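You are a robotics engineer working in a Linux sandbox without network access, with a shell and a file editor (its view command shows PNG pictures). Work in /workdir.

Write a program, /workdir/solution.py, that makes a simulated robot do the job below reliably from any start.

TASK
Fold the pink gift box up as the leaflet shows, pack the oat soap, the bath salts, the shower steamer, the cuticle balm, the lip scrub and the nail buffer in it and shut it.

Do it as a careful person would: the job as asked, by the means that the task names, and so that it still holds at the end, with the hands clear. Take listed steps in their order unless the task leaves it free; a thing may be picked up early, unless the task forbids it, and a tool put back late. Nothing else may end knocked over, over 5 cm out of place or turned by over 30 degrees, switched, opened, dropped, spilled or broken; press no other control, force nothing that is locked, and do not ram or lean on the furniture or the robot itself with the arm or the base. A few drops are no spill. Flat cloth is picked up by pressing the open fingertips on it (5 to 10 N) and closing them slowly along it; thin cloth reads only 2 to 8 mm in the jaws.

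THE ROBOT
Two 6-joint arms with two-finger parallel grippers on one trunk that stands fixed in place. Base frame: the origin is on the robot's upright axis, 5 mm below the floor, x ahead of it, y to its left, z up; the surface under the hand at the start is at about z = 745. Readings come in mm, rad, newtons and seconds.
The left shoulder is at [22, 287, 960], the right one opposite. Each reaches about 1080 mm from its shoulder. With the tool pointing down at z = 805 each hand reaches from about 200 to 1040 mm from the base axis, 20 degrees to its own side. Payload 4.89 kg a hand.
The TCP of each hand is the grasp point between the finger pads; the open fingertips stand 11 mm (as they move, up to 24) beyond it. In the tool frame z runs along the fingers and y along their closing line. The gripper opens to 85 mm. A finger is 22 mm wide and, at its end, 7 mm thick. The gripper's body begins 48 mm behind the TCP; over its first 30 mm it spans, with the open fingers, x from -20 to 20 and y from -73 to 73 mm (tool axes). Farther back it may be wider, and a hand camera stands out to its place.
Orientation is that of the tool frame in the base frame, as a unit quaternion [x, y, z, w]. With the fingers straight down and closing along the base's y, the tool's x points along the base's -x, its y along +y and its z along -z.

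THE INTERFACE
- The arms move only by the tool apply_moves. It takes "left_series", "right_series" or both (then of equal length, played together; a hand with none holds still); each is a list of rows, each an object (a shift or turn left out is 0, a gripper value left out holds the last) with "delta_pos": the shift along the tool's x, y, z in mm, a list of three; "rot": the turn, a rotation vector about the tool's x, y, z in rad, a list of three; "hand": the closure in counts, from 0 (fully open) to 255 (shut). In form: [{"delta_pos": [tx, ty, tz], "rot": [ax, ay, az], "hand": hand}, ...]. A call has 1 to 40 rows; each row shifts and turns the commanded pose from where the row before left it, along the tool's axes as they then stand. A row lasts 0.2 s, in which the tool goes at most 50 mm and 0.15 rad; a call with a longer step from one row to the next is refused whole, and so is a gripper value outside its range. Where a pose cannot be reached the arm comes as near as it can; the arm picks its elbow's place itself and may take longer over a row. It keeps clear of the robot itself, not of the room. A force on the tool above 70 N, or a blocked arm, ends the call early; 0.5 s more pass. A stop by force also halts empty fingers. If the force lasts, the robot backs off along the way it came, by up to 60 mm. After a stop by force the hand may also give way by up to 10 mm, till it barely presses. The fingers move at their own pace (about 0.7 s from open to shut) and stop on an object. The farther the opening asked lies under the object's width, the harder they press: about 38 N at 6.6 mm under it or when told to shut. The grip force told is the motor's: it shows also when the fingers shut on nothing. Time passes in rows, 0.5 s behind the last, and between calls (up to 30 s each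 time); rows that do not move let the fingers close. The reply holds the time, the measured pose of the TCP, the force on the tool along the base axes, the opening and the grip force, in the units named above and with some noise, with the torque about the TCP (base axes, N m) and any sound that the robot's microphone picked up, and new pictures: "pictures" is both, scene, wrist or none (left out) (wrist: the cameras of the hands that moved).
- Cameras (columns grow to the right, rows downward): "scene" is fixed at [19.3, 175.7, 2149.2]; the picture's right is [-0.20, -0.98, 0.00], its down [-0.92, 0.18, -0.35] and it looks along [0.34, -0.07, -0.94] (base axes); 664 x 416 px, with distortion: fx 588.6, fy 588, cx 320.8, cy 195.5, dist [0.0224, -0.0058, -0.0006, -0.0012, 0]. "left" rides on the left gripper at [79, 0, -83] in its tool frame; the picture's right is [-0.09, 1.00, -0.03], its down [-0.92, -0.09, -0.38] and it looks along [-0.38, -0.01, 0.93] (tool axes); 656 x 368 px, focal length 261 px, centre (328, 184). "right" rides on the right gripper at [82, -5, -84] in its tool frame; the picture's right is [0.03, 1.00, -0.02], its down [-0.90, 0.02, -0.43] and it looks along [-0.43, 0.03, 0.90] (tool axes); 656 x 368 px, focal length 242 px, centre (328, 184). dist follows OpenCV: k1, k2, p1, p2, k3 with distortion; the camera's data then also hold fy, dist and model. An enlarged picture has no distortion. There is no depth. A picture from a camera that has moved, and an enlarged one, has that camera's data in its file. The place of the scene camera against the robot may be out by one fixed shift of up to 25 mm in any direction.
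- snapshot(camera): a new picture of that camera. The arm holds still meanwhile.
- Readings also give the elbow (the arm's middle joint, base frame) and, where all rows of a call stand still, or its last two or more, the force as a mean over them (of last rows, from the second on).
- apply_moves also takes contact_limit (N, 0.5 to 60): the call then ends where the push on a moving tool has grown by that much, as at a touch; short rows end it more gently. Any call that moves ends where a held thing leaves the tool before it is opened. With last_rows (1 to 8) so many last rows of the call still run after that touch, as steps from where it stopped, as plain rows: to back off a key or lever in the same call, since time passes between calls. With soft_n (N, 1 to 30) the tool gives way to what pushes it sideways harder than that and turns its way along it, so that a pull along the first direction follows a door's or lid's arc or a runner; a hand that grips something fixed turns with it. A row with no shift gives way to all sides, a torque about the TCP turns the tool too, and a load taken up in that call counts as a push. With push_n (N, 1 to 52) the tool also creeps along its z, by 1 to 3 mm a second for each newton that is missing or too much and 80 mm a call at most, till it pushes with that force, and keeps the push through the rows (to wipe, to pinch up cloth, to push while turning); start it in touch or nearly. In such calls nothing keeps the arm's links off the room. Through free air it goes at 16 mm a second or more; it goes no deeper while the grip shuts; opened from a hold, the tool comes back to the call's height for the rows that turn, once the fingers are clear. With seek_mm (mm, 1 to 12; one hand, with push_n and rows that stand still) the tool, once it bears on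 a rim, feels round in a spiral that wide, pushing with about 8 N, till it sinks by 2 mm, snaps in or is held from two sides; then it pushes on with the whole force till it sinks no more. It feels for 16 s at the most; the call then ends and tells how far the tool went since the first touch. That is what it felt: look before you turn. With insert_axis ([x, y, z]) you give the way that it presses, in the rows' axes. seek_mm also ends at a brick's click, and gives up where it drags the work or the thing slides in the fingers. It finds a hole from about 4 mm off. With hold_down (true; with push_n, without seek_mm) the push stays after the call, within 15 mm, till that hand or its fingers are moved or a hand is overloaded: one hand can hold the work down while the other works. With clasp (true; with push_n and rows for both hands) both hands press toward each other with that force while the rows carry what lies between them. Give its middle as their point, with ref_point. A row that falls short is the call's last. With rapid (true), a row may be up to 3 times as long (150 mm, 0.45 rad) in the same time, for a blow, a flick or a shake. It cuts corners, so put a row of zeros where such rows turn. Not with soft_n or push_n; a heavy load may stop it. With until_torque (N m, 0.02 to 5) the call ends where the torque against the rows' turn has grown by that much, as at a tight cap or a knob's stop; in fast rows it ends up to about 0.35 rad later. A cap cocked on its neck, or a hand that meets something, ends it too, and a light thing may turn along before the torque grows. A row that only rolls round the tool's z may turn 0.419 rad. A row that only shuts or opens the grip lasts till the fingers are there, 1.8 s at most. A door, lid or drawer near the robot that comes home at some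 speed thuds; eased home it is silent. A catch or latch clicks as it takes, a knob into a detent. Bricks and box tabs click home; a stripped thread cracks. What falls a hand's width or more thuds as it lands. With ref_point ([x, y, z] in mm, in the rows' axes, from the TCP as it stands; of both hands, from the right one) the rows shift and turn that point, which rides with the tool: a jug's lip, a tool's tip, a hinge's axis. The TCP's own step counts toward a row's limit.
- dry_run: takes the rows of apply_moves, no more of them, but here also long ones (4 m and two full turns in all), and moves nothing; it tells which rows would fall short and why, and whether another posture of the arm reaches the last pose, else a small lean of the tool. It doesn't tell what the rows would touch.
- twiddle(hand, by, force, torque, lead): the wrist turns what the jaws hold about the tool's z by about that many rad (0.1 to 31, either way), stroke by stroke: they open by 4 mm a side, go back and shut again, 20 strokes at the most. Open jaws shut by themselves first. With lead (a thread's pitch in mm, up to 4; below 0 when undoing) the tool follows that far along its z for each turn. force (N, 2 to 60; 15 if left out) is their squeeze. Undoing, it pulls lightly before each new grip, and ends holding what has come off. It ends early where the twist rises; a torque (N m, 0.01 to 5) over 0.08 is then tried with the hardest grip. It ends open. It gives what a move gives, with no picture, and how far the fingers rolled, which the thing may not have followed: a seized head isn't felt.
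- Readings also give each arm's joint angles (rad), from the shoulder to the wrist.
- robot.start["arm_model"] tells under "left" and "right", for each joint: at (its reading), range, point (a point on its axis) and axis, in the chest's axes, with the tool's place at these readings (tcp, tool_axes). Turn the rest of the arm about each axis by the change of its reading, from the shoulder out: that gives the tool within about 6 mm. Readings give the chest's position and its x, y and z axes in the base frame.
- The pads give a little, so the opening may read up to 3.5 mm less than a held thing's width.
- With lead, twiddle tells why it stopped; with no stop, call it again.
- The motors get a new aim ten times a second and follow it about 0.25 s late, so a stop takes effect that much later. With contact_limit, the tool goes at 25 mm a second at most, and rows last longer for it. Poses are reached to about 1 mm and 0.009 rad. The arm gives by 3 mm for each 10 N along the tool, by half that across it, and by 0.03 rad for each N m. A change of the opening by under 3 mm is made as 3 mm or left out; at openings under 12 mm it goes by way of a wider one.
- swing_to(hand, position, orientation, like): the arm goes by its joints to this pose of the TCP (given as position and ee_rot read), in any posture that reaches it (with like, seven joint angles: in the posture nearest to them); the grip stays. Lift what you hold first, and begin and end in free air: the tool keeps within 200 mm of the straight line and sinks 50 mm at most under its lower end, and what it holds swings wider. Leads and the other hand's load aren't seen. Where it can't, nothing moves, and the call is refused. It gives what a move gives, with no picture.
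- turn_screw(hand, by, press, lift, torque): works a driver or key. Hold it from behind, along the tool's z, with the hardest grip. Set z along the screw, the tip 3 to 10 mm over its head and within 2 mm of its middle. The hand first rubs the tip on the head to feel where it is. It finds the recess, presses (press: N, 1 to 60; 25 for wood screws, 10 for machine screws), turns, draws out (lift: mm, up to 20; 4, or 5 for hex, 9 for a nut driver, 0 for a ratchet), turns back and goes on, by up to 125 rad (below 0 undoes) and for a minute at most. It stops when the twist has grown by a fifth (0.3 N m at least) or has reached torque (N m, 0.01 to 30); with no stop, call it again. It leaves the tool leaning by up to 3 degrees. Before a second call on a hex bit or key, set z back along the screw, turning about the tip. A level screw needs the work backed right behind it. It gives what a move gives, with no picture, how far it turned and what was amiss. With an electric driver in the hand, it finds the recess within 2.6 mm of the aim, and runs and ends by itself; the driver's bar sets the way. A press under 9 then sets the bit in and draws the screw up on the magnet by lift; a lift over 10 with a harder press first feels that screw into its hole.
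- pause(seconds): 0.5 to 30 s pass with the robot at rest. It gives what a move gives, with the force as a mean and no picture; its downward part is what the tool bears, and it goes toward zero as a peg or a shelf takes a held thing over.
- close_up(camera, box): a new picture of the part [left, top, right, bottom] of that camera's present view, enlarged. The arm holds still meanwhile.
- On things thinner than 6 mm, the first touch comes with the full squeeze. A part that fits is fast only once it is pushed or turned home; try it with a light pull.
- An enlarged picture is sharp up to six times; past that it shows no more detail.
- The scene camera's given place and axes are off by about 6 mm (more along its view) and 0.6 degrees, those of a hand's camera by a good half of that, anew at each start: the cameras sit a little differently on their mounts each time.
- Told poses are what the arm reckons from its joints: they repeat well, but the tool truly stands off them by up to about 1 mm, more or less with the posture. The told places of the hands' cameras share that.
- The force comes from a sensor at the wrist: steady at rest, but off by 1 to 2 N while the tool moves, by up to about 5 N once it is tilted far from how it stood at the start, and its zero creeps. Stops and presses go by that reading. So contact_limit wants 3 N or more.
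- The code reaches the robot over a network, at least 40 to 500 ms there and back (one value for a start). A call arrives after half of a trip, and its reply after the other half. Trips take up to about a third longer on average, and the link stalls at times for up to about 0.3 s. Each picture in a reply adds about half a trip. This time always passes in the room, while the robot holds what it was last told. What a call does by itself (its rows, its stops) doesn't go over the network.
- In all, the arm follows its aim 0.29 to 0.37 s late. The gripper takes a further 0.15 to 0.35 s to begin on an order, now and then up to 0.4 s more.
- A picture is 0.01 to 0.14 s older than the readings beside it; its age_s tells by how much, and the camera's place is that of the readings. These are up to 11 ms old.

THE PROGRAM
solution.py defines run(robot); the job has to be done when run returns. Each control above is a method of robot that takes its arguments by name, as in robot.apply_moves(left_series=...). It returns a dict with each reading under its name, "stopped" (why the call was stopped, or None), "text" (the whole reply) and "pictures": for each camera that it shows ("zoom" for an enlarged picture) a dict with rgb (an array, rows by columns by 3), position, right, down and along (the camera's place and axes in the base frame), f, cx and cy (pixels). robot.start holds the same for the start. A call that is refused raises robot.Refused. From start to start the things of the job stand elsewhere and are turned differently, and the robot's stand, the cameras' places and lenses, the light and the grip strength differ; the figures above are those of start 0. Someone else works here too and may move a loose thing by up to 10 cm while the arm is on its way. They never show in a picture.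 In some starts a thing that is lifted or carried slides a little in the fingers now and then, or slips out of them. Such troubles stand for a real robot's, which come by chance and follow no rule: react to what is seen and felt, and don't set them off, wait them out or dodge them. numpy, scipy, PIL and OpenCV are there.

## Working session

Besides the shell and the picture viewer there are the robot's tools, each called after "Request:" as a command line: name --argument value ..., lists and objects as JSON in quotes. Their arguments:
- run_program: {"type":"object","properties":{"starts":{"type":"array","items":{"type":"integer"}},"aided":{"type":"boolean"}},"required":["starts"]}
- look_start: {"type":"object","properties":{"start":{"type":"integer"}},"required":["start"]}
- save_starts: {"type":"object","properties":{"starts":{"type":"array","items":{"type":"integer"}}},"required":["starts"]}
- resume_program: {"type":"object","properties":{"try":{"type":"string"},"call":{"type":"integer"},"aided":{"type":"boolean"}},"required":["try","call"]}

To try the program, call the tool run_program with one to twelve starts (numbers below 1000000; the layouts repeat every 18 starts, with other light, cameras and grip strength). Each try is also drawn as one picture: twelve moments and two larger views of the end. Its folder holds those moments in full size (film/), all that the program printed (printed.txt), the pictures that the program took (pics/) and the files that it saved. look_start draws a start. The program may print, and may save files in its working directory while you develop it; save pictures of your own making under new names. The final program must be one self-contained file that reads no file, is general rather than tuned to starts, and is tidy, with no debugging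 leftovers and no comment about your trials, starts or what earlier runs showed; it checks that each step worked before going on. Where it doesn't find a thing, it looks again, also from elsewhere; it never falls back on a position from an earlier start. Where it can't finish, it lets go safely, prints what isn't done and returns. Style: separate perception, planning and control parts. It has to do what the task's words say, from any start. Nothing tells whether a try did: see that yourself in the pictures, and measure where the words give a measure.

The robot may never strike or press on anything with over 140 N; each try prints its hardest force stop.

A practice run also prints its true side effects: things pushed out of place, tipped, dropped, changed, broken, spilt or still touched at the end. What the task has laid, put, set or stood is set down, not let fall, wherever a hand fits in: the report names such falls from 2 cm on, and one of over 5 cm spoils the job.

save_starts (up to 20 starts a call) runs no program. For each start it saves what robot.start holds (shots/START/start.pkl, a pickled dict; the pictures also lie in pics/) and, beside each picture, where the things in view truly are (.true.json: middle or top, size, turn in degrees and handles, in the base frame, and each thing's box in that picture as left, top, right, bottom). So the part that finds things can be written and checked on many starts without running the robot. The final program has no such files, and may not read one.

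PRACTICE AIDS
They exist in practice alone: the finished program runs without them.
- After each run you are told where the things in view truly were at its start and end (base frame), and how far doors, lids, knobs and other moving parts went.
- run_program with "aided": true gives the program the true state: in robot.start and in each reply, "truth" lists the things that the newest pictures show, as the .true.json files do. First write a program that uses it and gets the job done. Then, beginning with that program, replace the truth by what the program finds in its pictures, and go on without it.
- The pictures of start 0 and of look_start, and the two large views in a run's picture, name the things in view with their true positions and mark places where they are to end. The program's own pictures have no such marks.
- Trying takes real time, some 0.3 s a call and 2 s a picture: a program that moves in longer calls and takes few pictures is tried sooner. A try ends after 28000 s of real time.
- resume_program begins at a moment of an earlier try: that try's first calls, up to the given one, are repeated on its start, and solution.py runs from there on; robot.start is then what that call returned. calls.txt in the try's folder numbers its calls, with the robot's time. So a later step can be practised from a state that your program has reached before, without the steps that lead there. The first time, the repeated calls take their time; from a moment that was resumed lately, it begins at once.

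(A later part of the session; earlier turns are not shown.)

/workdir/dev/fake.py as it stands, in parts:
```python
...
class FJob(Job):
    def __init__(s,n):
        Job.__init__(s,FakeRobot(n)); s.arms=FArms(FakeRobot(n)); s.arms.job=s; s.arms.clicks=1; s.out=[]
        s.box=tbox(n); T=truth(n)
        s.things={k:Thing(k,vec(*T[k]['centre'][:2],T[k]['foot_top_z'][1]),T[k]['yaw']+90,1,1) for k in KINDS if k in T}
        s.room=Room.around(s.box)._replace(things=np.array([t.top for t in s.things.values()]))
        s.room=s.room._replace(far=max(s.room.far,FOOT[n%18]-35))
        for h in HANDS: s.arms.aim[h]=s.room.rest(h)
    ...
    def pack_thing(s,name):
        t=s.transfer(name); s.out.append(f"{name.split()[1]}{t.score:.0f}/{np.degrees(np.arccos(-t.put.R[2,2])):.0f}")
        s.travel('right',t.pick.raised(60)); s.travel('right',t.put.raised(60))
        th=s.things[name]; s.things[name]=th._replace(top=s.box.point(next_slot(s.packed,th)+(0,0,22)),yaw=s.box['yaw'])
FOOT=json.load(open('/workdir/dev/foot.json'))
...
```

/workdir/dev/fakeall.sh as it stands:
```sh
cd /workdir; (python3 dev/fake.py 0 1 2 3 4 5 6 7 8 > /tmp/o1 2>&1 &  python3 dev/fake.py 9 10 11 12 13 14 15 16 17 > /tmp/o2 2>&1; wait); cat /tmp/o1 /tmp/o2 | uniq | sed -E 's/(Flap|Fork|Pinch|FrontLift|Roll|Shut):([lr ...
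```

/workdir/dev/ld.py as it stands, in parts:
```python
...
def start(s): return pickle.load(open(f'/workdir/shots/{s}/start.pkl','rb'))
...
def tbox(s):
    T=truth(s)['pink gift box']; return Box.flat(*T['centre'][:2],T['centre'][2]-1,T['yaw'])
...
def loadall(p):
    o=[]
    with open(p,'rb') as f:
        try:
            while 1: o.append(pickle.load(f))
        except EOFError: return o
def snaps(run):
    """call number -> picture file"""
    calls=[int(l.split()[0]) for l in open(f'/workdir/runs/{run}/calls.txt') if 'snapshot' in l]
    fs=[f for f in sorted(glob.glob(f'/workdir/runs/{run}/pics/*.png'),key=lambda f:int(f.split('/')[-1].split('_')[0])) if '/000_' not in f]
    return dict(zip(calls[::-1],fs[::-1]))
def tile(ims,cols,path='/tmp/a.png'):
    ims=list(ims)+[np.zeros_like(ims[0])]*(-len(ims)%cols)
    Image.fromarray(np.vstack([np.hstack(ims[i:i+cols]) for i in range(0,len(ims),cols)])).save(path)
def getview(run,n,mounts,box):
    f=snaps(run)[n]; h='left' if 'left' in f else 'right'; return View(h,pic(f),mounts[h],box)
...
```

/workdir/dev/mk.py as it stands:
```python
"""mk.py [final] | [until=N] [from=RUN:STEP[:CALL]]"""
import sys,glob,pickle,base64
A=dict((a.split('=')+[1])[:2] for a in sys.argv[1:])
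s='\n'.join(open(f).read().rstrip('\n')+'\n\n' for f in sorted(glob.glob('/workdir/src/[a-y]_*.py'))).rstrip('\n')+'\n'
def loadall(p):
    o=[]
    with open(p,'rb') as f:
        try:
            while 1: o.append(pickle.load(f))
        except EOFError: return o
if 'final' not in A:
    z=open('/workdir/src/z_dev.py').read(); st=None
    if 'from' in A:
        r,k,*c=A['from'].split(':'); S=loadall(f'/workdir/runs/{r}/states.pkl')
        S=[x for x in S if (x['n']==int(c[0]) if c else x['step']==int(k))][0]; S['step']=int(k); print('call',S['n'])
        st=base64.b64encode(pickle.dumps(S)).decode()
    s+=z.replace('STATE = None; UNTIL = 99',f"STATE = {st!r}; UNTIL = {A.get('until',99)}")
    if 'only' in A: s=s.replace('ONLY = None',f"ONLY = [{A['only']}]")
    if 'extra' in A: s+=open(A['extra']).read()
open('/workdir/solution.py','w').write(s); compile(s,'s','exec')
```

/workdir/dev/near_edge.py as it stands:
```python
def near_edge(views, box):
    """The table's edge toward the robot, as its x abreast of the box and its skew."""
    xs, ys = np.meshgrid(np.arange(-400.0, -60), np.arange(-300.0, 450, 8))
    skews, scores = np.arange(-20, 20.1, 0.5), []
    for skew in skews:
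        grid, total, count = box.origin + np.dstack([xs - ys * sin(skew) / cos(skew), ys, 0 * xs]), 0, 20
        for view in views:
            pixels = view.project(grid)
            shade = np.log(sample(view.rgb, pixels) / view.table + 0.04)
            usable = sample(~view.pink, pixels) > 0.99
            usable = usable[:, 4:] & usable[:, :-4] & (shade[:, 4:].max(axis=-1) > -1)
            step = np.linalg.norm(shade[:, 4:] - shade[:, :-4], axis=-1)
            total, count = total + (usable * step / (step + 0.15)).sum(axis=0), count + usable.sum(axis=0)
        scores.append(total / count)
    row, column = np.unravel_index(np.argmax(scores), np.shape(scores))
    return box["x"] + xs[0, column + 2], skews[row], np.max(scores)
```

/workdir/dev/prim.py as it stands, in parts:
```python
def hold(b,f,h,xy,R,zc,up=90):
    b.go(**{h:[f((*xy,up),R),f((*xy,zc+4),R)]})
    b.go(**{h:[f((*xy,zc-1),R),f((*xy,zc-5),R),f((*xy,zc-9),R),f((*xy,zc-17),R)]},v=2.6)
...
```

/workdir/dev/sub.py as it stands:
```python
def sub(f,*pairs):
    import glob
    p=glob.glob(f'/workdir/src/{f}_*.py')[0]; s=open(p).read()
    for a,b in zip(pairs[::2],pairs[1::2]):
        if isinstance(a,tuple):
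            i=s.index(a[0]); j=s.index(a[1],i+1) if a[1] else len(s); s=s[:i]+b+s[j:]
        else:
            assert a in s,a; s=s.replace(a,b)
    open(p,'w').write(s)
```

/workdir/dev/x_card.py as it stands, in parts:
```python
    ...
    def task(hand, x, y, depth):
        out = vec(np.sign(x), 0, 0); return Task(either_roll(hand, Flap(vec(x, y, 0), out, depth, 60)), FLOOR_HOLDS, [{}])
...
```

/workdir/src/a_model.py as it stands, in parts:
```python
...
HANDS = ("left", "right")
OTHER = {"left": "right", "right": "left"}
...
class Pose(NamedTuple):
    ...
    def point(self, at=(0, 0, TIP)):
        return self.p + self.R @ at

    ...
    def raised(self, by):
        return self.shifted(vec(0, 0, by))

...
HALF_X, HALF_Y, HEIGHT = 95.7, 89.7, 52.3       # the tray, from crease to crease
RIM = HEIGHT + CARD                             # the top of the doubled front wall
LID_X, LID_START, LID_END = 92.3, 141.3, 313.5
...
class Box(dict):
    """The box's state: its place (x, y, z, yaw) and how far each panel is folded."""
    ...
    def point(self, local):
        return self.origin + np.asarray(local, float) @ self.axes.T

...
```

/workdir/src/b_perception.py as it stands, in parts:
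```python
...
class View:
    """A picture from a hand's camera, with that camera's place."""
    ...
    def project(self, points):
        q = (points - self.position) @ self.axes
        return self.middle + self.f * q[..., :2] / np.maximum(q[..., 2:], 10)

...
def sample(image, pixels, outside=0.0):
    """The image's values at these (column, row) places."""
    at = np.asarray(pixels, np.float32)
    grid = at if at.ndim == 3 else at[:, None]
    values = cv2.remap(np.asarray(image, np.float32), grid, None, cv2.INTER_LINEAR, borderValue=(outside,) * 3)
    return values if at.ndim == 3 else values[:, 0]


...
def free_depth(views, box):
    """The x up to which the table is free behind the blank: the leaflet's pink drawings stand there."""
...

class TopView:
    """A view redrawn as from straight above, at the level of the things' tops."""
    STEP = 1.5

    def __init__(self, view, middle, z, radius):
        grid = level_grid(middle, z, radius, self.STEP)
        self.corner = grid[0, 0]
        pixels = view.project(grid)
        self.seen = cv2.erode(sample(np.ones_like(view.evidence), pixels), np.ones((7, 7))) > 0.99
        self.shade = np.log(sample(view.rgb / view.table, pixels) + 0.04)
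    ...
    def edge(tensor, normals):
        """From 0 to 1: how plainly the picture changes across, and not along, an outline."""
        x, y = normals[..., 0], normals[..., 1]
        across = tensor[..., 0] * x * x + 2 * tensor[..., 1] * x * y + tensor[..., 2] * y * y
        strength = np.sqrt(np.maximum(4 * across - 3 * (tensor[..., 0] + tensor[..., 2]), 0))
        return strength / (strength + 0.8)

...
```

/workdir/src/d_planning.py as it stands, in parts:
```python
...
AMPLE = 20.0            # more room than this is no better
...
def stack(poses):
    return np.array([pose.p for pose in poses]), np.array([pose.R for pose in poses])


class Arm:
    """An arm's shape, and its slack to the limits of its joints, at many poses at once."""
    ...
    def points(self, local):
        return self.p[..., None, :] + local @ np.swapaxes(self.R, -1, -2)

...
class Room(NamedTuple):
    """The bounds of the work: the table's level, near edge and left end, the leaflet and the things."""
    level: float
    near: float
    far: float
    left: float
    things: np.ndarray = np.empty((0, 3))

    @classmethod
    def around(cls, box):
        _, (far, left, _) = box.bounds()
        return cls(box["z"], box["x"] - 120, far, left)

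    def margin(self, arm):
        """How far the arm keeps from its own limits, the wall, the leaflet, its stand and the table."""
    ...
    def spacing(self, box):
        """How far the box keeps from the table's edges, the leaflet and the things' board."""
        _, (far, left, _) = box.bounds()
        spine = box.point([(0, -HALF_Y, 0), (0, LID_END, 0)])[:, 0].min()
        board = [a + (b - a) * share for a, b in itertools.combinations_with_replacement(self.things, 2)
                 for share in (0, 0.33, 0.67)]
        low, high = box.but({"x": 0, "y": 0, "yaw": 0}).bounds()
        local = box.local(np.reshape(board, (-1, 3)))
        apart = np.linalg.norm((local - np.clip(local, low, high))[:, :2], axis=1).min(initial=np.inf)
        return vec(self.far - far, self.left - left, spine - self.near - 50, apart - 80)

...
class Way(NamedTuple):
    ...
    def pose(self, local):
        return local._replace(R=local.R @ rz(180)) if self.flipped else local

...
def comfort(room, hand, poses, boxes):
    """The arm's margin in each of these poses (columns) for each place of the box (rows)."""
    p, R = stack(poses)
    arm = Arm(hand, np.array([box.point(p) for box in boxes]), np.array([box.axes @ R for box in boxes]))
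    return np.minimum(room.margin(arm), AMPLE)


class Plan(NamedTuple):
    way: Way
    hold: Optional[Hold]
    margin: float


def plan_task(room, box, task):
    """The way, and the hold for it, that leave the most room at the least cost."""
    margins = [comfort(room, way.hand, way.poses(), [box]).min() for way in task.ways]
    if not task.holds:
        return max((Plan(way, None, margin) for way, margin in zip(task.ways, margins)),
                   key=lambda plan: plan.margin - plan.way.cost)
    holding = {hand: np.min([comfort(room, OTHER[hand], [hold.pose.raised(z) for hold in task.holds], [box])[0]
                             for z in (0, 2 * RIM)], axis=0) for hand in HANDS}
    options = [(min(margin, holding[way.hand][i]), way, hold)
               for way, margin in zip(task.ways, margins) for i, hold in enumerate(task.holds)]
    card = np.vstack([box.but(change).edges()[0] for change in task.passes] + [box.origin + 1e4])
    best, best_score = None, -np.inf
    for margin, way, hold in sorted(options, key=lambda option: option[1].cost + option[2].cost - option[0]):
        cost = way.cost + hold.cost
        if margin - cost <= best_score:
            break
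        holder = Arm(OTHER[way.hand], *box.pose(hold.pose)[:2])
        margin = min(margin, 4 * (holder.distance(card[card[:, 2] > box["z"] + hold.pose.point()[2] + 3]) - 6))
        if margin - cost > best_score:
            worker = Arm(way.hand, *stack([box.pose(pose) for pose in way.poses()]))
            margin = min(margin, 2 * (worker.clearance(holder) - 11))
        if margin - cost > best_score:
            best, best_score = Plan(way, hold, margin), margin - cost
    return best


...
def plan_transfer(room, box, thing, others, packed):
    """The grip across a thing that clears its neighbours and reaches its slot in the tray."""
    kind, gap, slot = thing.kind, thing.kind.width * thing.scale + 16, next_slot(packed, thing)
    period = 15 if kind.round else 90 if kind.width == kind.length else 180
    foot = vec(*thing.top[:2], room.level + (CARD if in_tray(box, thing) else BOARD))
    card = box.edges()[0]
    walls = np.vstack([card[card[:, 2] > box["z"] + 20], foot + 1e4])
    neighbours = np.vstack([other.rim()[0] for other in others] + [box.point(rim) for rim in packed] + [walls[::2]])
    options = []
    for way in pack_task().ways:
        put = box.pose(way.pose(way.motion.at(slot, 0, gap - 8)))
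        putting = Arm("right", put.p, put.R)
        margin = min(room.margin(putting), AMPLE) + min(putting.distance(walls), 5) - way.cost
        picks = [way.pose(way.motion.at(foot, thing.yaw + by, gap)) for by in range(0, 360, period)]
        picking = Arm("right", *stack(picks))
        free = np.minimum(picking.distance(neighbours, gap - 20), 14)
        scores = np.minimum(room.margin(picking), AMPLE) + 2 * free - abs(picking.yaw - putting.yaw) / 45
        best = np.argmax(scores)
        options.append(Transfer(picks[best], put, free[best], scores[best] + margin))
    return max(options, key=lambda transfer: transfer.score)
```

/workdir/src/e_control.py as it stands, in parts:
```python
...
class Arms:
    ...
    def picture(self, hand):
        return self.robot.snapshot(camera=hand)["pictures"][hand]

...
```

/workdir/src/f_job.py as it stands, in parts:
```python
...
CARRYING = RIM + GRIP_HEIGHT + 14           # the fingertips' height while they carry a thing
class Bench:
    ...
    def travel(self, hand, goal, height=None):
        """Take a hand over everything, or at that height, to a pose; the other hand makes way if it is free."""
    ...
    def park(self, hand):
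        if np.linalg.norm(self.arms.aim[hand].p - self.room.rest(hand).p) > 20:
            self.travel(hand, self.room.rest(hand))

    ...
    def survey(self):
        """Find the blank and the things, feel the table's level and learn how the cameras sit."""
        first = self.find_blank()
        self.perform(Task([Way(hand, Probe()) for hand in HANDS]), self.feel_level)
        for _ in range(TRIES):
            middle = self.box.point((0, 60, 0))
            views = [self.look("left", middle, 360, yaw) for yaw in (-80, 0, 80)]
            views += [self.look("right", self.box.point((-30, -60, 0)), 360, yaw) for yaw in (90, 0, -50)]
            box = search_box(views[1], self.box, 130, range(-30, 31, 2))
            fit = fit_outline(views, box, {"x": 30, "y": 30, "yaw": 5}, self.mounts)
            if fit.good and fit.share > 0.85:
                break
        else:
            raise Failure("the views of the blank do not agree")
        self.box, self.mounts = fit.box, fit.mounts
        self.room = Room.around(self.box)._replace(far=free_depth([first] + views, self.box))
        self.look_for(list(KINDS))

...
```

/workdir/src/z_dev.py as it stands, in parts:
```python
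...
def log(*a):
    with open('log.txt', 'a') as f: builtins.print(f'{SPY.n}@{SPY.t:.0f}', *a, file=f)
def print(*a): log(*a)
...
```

```bash
cd /workdir && cat > dev/edge_eval.py <<'E'
exec(open('/workdir/dev/ld.py').read())
if 'near_edge' not in globals(): exec(open('/workdir/dev/near_edge.py').read())
ims=[]
for r in sys.argv[1:]:
    st=[s for s in loadall(f'runs/{r}/states.pkl') if s['things']]
    st=st[0] if st else loadall(f'runs/{r}/states.pkl')[-1]
    box=Box(st['box']); S=sorted(snaps(r))[:7]
    views=[getview(r,n,st['mounts'],box) for n in S]
    t=time.time(); e=near_edge(views,box); print(r,int(r.split('start')[1])%18,f"{box['x']-e[0]:.0f} skew{e[1]} s{e[2]:.2f} {time.time()-t:.1f}s")
    xs,ys=np.meshgrid(np.arange(100,-400,-2.5),np.arange(500,-400,-2.5),indexing='ij')
    v=views[0]; im=np.ascontiguousarray(sample(v.rgb,v.project(box.origin+np.dstack([xs,ys,0*xs]))).astype(np.uint8))
    for y in range(-400,500,40): cv2.circle(im,(int((500-y)/2.5),int((100-(e[0]-box['x']-y*np.tan(np.radians(e[1]))))/2.5)),1,(255,0,0),-1)
    ims.append(im)
tile(ims,4)
E
python3 dev/edge_eval.py 067_start100 066_start101 067_start104 067_start105 067_start106 067_start107 068_start108 067_start109 067_start111 067_start112 068_start31 069_start8 055_start6 055_start9
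```

```text
067_start100 10 120 skew-2.5 s0.72 1.7s
066_start101 11 208 skew-0.5 s0.75 1.7s
067_start104 14 217 skew0.0 s0.77 1.7s
067_start105 15 246 skew-0.5 s0.78 1.7s
067_start106 16 141 skew-5.5 s0.76 1.7s
067_start107 17 250 skew-0.5 s0.76 1.7s
068_start108 0 178 skew-4.0 s0.76 1.7s
067_start109 1 211 skew6.0 s0.79 1.7s
067_start111 3 195 skew-4.0 s0.78 1.7s
067_start112 4 200 skew0.5 s0.76 1.7s
068_start31 13 177 skew-5.0 s0.76 1.7s
069_start8 8 156 skew-5.0 s0.80 1.7s
055_start6 6 307 skew-0.5 s0.81 1.7s
055_start9 9 217 skew4.5 s0.79 1.7s
```

View /tmp/a.png

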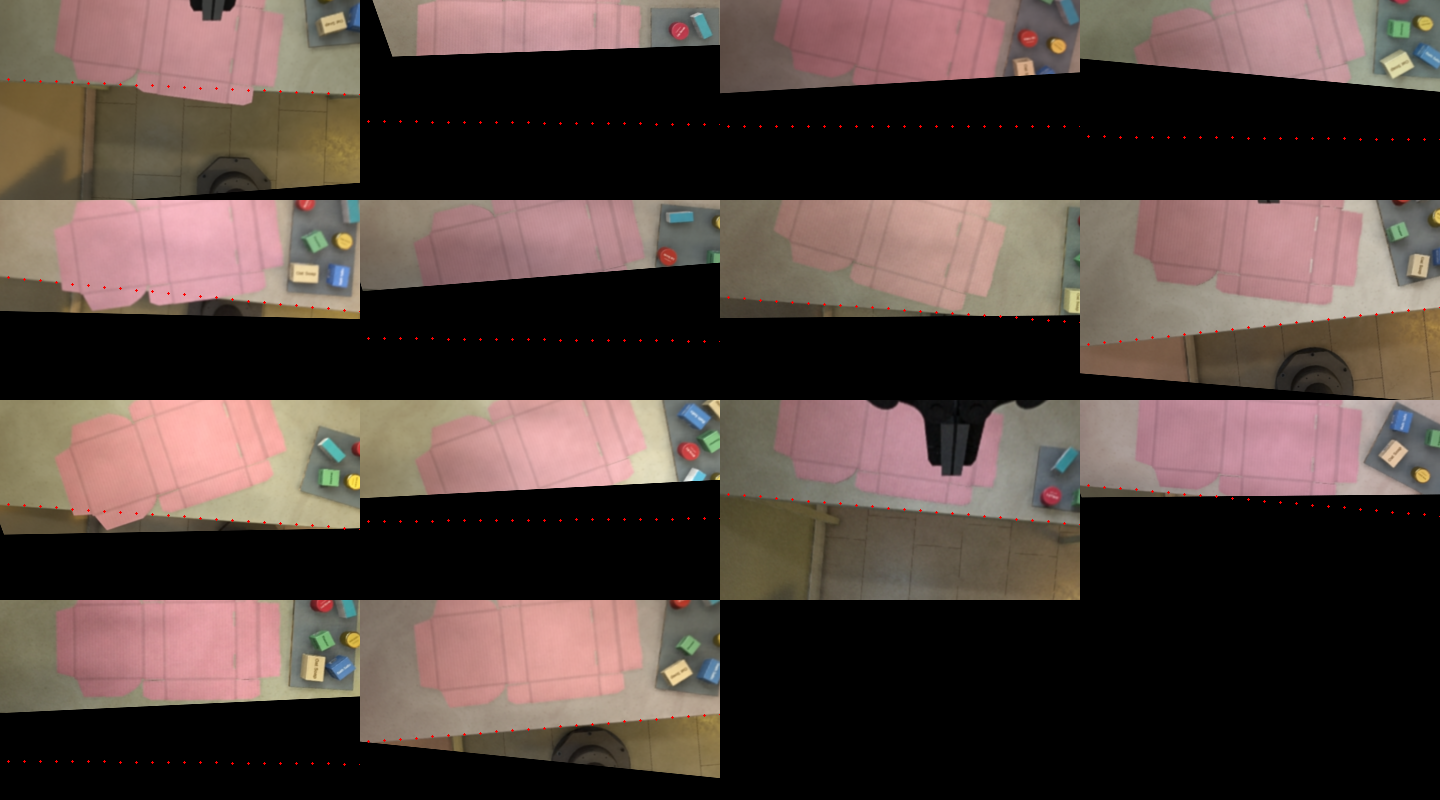

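```bash
cd /workdir && python3 - <<'E'
exec(open('dev/sub.py').read())
sub('b', '''class TopView:
''','''def near_edge(views, box):
    """The table's edge toward the robot: the line x = x0 + slope * y across which the views change most."""
    xs, ys = np.meshgrid(np.arange(-400.0, -60), np.arange(-300.0, 450, 8))
    slopes, scores = np.arange(-0.35, 0.351, 0.01), []
    for slope in slopes:
        grid, total, count = box.origin + np.dstack([xs + slope * ys, ys, 0 * xs]), 0, 20
        for view in views:
            pixels = view.project(grid)
            shade = np.log(sample(view.rgb, pixels) / view.table + 0.04)
            usable = sample(~view.pink, pixels) > 0.99
            usable = usable[:, 4:] & usable[:, :-4] & (shade[:, 4:].max(axis=-1) > -1)
            step = np.linalg.norm(shade[:, 4:] - shade[:, :-4], axis=-1)
            total, count = total + (usable * step / (step + 0.15)).sum(axis=0), count + usable.sum(axis=0)
        scores.append(total / count)
    if np.max(scores) < 0.5:
        return Room.around(box).near
    row, column = np.unravel_index(np.argmax(scores), np.shape(scores))
    return box["x"] + xs[0, column + 2] - slopes[row] * box["y"], slopes[row]


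class TopView:
''')
sub('d', '''    near: float
''','''    near: tuple
''',
'''        return cls(box["z"], box["x"] - 120, far, left)
''','''        return cls(box["z"], (box["x"] - 120, 0), far, left)

    def inside(self, points):
        """How far the points lie from the table's near edge."""
        return points[:, 0] - self.near[0] - self.near[1] * points[:, 1]
''',
'''        spine = box.point([(0, -HALF_Y, 0), (0, LID_END, 0)])[:, 0].min()
''','''        support = self.inside(box.point([(-70, -HALF_Y, 0), (-70, HALF_Y, 0), (-30, LID_END, 0)])).min()
''',
'spine - self.near - 50','support',
'''    holding = {hand: np.min([comfort(room, OTHER[hand], [hold.pose.raised(z) for hold in task.holds], [box])[0]
                             for z in (0, 2 * RIM)], axis=0) for hand in HANDS}
''','''    support = 4 * (room.inside(box.point([hold.pose.point() for hold in task.holds])) - 12)
    holding = {hand: np.min([comfort(room, OTHER[hand], [hold.pose.raised(z) for hold in task.holds], [box])[0]
                             for z in (0, 2 * RIM)] + [support], axis=0) for hand in HANDS}
''')
sub('f','''        self.room = Room.around(self.box)._replace(far=free_depth([first] + views, self.box))
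''','''        views.append(first)
        self.room = Room.around(self.box)._replace(near=near_edge(views, self.box), far=free_depth(views, self.box))
''')
exec(open('dev/ld.py').read())
E=[]
for s in range(18):
    b=tbox(s); P=start(s)['pictures']; v=[View(h,P[h],np.zeros(6),b) for h in ('scene',)]
    e=near_edge(v*3,b); E.append([float(x) for x in e]); print(s,round(b['x']-e[0]-e[1]*b['y']),round(e[1],2),end=' | ')
json.dump(E,open('dev/edge.json','w'))
E
```

```text
0 171 0.06 | 1 180 -0.11 | 2 175 -0.11 | 3 185 0.1 | 4 211 -0.02 | 5 114 -0.08 | 6 120 0 | 7 146 -0.03 | 8 155 0.08 | 9 221 -0.08 | 10 114 0.03 | 11 213 0.01 | 12 353 0.31 | 13 189 0.08 | 14 162 -0.03 | 15 153 -0.07 | 16 133 0.08 | 17 122 0.03 | 
```

```bash
cd /workdir && python3 - <<'E'
exec(open('dev/ld.py').read())
M={0:(178,-4),1:(211,6),2:(175,6),3:(195,-4),4:(200,.5),5:(120,4.5),6:(307,-.5),7:(166,0),8:(156,-5),9:(217,4.5),10:(120,-2.5),11:(208,-.5),12:(167,1),13:(177,-5),14:(217,0),15:(246,-.5),16:(141,-5.5),17:(250,-.5)}
E=[]
for s in range(18):
    b=tbox(s); d,k=M[s]; k=-np.tan(np.radians(k)); E.append([b['x']-d-k*b['y'],k])
json.dump(E,open('dev/edge.json','w'))
s=open('dev/fake.py').read().replace("far=max(s.room.far,FOOT[n%18]-35))","far=max(s.room.far,FOOT[n%18]-35),near=json.load(open('/workdir/dev/edge.json'))[n%18])")
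open('dev/fake.py','w').write(s)
E
bash dev/fakeall.sh
```

```text
0 l lf r l r l l r l l [-40,0,0]:l20 r lf l l l 6s rows=1727
1 l lf r r r l l r l l [-40,-40,0]:l20 r lf l l l 4s rows=1651
2 l [-100,0,16]:l20 lf r r r l l r l l [20,-80,0]:l20 r lf l l salts54/0 Shut:l20(r-18 c50) 5s rows=1710
3 l [-20,0,0]:l20 lf r r r l l r l l r lf l l Shut:l20(r-51 c33) 5s rows=1693
4 l [-20,0,-24]:l20 lf r r r l l r l l r lf [20,0,-8]:l20 l l salts58/0 Shut:l6 8s rows=1702
5 l lf r r r l l r l l [-40,0,0]:l20 r lf l l Shut:l20(r1 c53) 5s rows=1695
6 l [-20,0,0]:l20 lf r r r l l r l l [60,-80,8]:l20 r lf l l l 5s rows=1634
7 lf [80,0,-8]:l20 l r r r l l r l l [0,0,8]:l20 r lf [0,-40,-24]:l20 l l buffer62/12 l 7s rows=1745
8 r [-60,0,8]:l20 lf r r r l l r l [60,-40,0]:l20 l r lf [0,0,-16]:l20 l l l 9s rows=1765
9 l [-40,0,0]:l20 lf r r r l l r l l r lf l l l 5s rows=1656
10 l [-40,0,0]:l20 lf r r r l l r l l [0,-80,0]:l20 r lf l l scrub70/12 l 5s rows=1729
11 r [-20,0,0]:l20 rf r l r l l r l [60,-40,8]:l20 Fork:l8 [0,0,8]:l20 r lf [20,40,-16]:l20 l l l 12s rows=1847
12 r [-60,-40,-24]:l20 lf r r r l l r l l [-20,0,8]:l20 r lf l l buffer70/12 balm64/24 Shut:l6 5s rows=1691
13 l [-100,-40,0]:l20 lf [0,0,8]:l20 l r r l l r l l [20,-80,8]:l20 r lf l l salts70/12 scrub67/24 steamer70/12 l 8s rows=1768
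14 rf [0,0,8]:l20 r r l r l l r l [20,-80,0]:l20 l [0,40,8]:l20 r lf [-20,40,-24]:l20 Flap:l1 l salts62/12 l 28s rows=1830
15 l [20,0,0]:l20 lf r r r l l r l l r lf [40,0,-24]:l20 l l Shut:l4 10s rows=1669
16 l lf r r r l l r l l r lf Flap:r6 l l 10s rows=1586
17 r lf l r r l l r l [60,-40,0]:l20 l r lf [20,40,-16]:l20 l l l 14s rows=1756
```

```bash
cd /workdir && python3 dev/fake.py 3 -v | tail -5; python3 dev/fake.py 2 -v | tail -5; python3 dev/fake.py 5 -v | tail -3
```

```text
  room -51 right row10/13 p[621. 286. 920.] yaw18 slack-5 other[576. 450. 964.] limbs690,0 hh33 hb57 bh133
scrub73/0
  room -51 right row1/14 p[621. 286. 920.] yaw18 slack-5 other[576. 450. 964.] limbs690,0 hh33 hb57 bh133
steamer72/0
Shut:l20 hold[0.0,-90.0] to-90/20 cam-90(r-51 c33) 5s rows=1693
  room -18 right row12/15 p[ 911. -138.  927.] yaw89 slack-2 other[746. 313. 971.] limbs3670,0 hh345 hb379 bh368
  room -18 right row1/15 p[ 911. -138.  927.] yaw89 slack-2 other[746. 313. 971.] limbs3670,0 hh345 hb379 bh368
salts54/0
soap72/0
Shut:l20 hold[0.0,-90.0] to-90/20 cam-90(r-18 c50) 5s rows=1710
salts72/0
soap71/0
Shut:l20 hold[0.0,-90.0] to-90/20 cam-90(r1 c53) 5s rows=1695
```

```bash
cd /workdir && python3 - <<'E'
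exec(open('dev/sub.py').read())
sub('d', '''class Plan(NamedTuple):
''','''def access(room, hand, poses):
    """The arm's margin in each of these poses of the base frame, and on the way down to it."""
    p, R = stack(poses)
    return np.min([np.minimum(room.margin(Arm(hand, p + (0, 0, z), R)), AMPLE) for z in (0, 2 * RIM)], axis=0)


class Plan(NamedTuple):
''',
('''    support = 4 * (room.inside(''','''    options = [(min(margin, holding'''),
'''    poses = [box.pose(hold.pose) for hold in task.holds]
    support = 4 * (room.inside(np.array([pose.point() for pose in poses])) - 12)
    holding = {hand: np.minimum(access(room, OTHER[hand], poses), support) for hand in HANDS}
''',
'margin = min(room.margin(putting), AMPLE) + min','margin = access(room, "right", [put])[0] + min',
'scores = np.minimum(room.margin(picking), AMPLE) + 2','scores = access(room, "right", picks) + 2')
s=open('dev/fake.py').read().replace("s.travel('right',t.pick.raised(60)); s.travel('right',t.put.raised(60))","s.park('left'); s.travel('right',t.pick.raised(60),CARRYING); s.travel('right',t.put.raised(60),CARRYING)")
open('dev/fake.py','w').write(s)
E
sed -n '/^def plan_task/,/^    best, best/p' src/d_planning.py; bash dev/fakeall.sh
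```

```text
def plan_task(room, box, task):
    """The way, and the hold for it, that leave the most room at the least cost."""
    margins = [comfort(room, way.hand, way.poses(), [box]).min() for way in task.ways]
    if not task.holds:
        return max((Plan(way, None, margin) for way, margin in zip(task.ways, margins)),
                   key=lambda plan: plan.margin - plan.way.cost)
    poses = [box.pose(hold.pose) for hold in task.holds]
    support = 4 * (room.inside(np.array([pose.point() for pose in poses])) - 12)
    holding = {hand: np.minimum(access(room, OTHER[hand], poses), support) for hand in HANDS}
    options = [(min(margin, holding[way.hand][i]), way, hold)
               for way, margin in zip(task.ways, margins) for i, hold in enumerate(task.holds)]
    card = np.vstack([box.but(change).edges()[0] for change in task.passes] + [box.origin + 1e4])
    best, best_score = None, -np.inf
0 l lf r l r l l r l l [-40,0,0]:l20 r lf l l l 7s rows=1720
1 l lf r r r l l r l l [-40,-40,0]:l20 r lf l l steamer69/12 l 4s rows=1650
2 l [-100,0,16]:l20 lf r r r l l r l l [20,-80,0]:l20 r lf l l scrub70/12 buffer68/12 salts54/0 l 5s rows=1710
3 l [-20,0,0]:l20 lf r r r l l r l l r lf l l steamer69/12 l 6s rows=1687
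4 l [-20,0,-24]:l20 lf r r r l l r l l r lf [20,0,-8]:l20 l l salts58/0 Shut:l6 8s rows=1696
5 l lf r r r l l r l l [-40,0,0]:l20 r lf l l scrub70/12 l 5s rows=1691
6 l [-20,0,0]:l20 lf r r r l l r l l [60,-80,8]:l20 r lf l l l 5s rows=1633
7 lf [80,0,-8]:l20 l r r r l l r l l [0,0,8]:l20 r lf [0,-40,-24]:l20 l l buffer62/12 l 7s rows=1742
8 r [-60,0,8]:l20 lf r r r l l r l [60,-40,0]:l20 l r lf [0,0,-16]:l20 l l l 9s rows=1758
9 l [-40,0,0]:l20 lf r r r l l r l l r lf l l l 5s rows=1650
10 l [-40,0,0]:l20 lf r r r l l r l l [0,-80,0]:l20 r lf l l scrub70/12 l 5s rows=1726
11 r [-20,0,0]:l20 rf r l r l l r l [60,-40,8]:l20 Fork:l8 [0,0,8]:l20 r lf [20,40,-16]:l20 l l l 13s rows=1838
12 r [-60,-40,-24]:l20 lf r r r l l r l l [-20,0,8]:l20 r lf l l buffer70/12 balm64/24 Shut:l6 6s rows=1690
13 l [-100,-40,0]:l20 lf [0,0,8]:l20 l r r l l r l l [20,-80,8]:l20 r lf l l salts70/12 scrub67/24 steamer70/12 l 8s rows=1762
14 rf [0,0,8]:l20 r r l r l l r l [20,-80,0]:l20 l [0,40,8]:l20 r lf [-20,40,-24]:l20 Flap:l1 l salts62/12 l 28s rows=1822
15 l [20,0,0]:l20 lf r r r l l r l l r lf [40,0,-24]:l20 l l Shut:l4 10s rows=1668
16 l lf r r r l l r l l r lf Flap:r6 l l 10s rows=1581
17 r lf l r r l l r l [60,-40,0]:l20 l r lf [20,40,-16]:l20 l l l 15s rows=1748
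```

```bash
cd /workdir && python3 dev/mk.py
```

```text
(no output)
```

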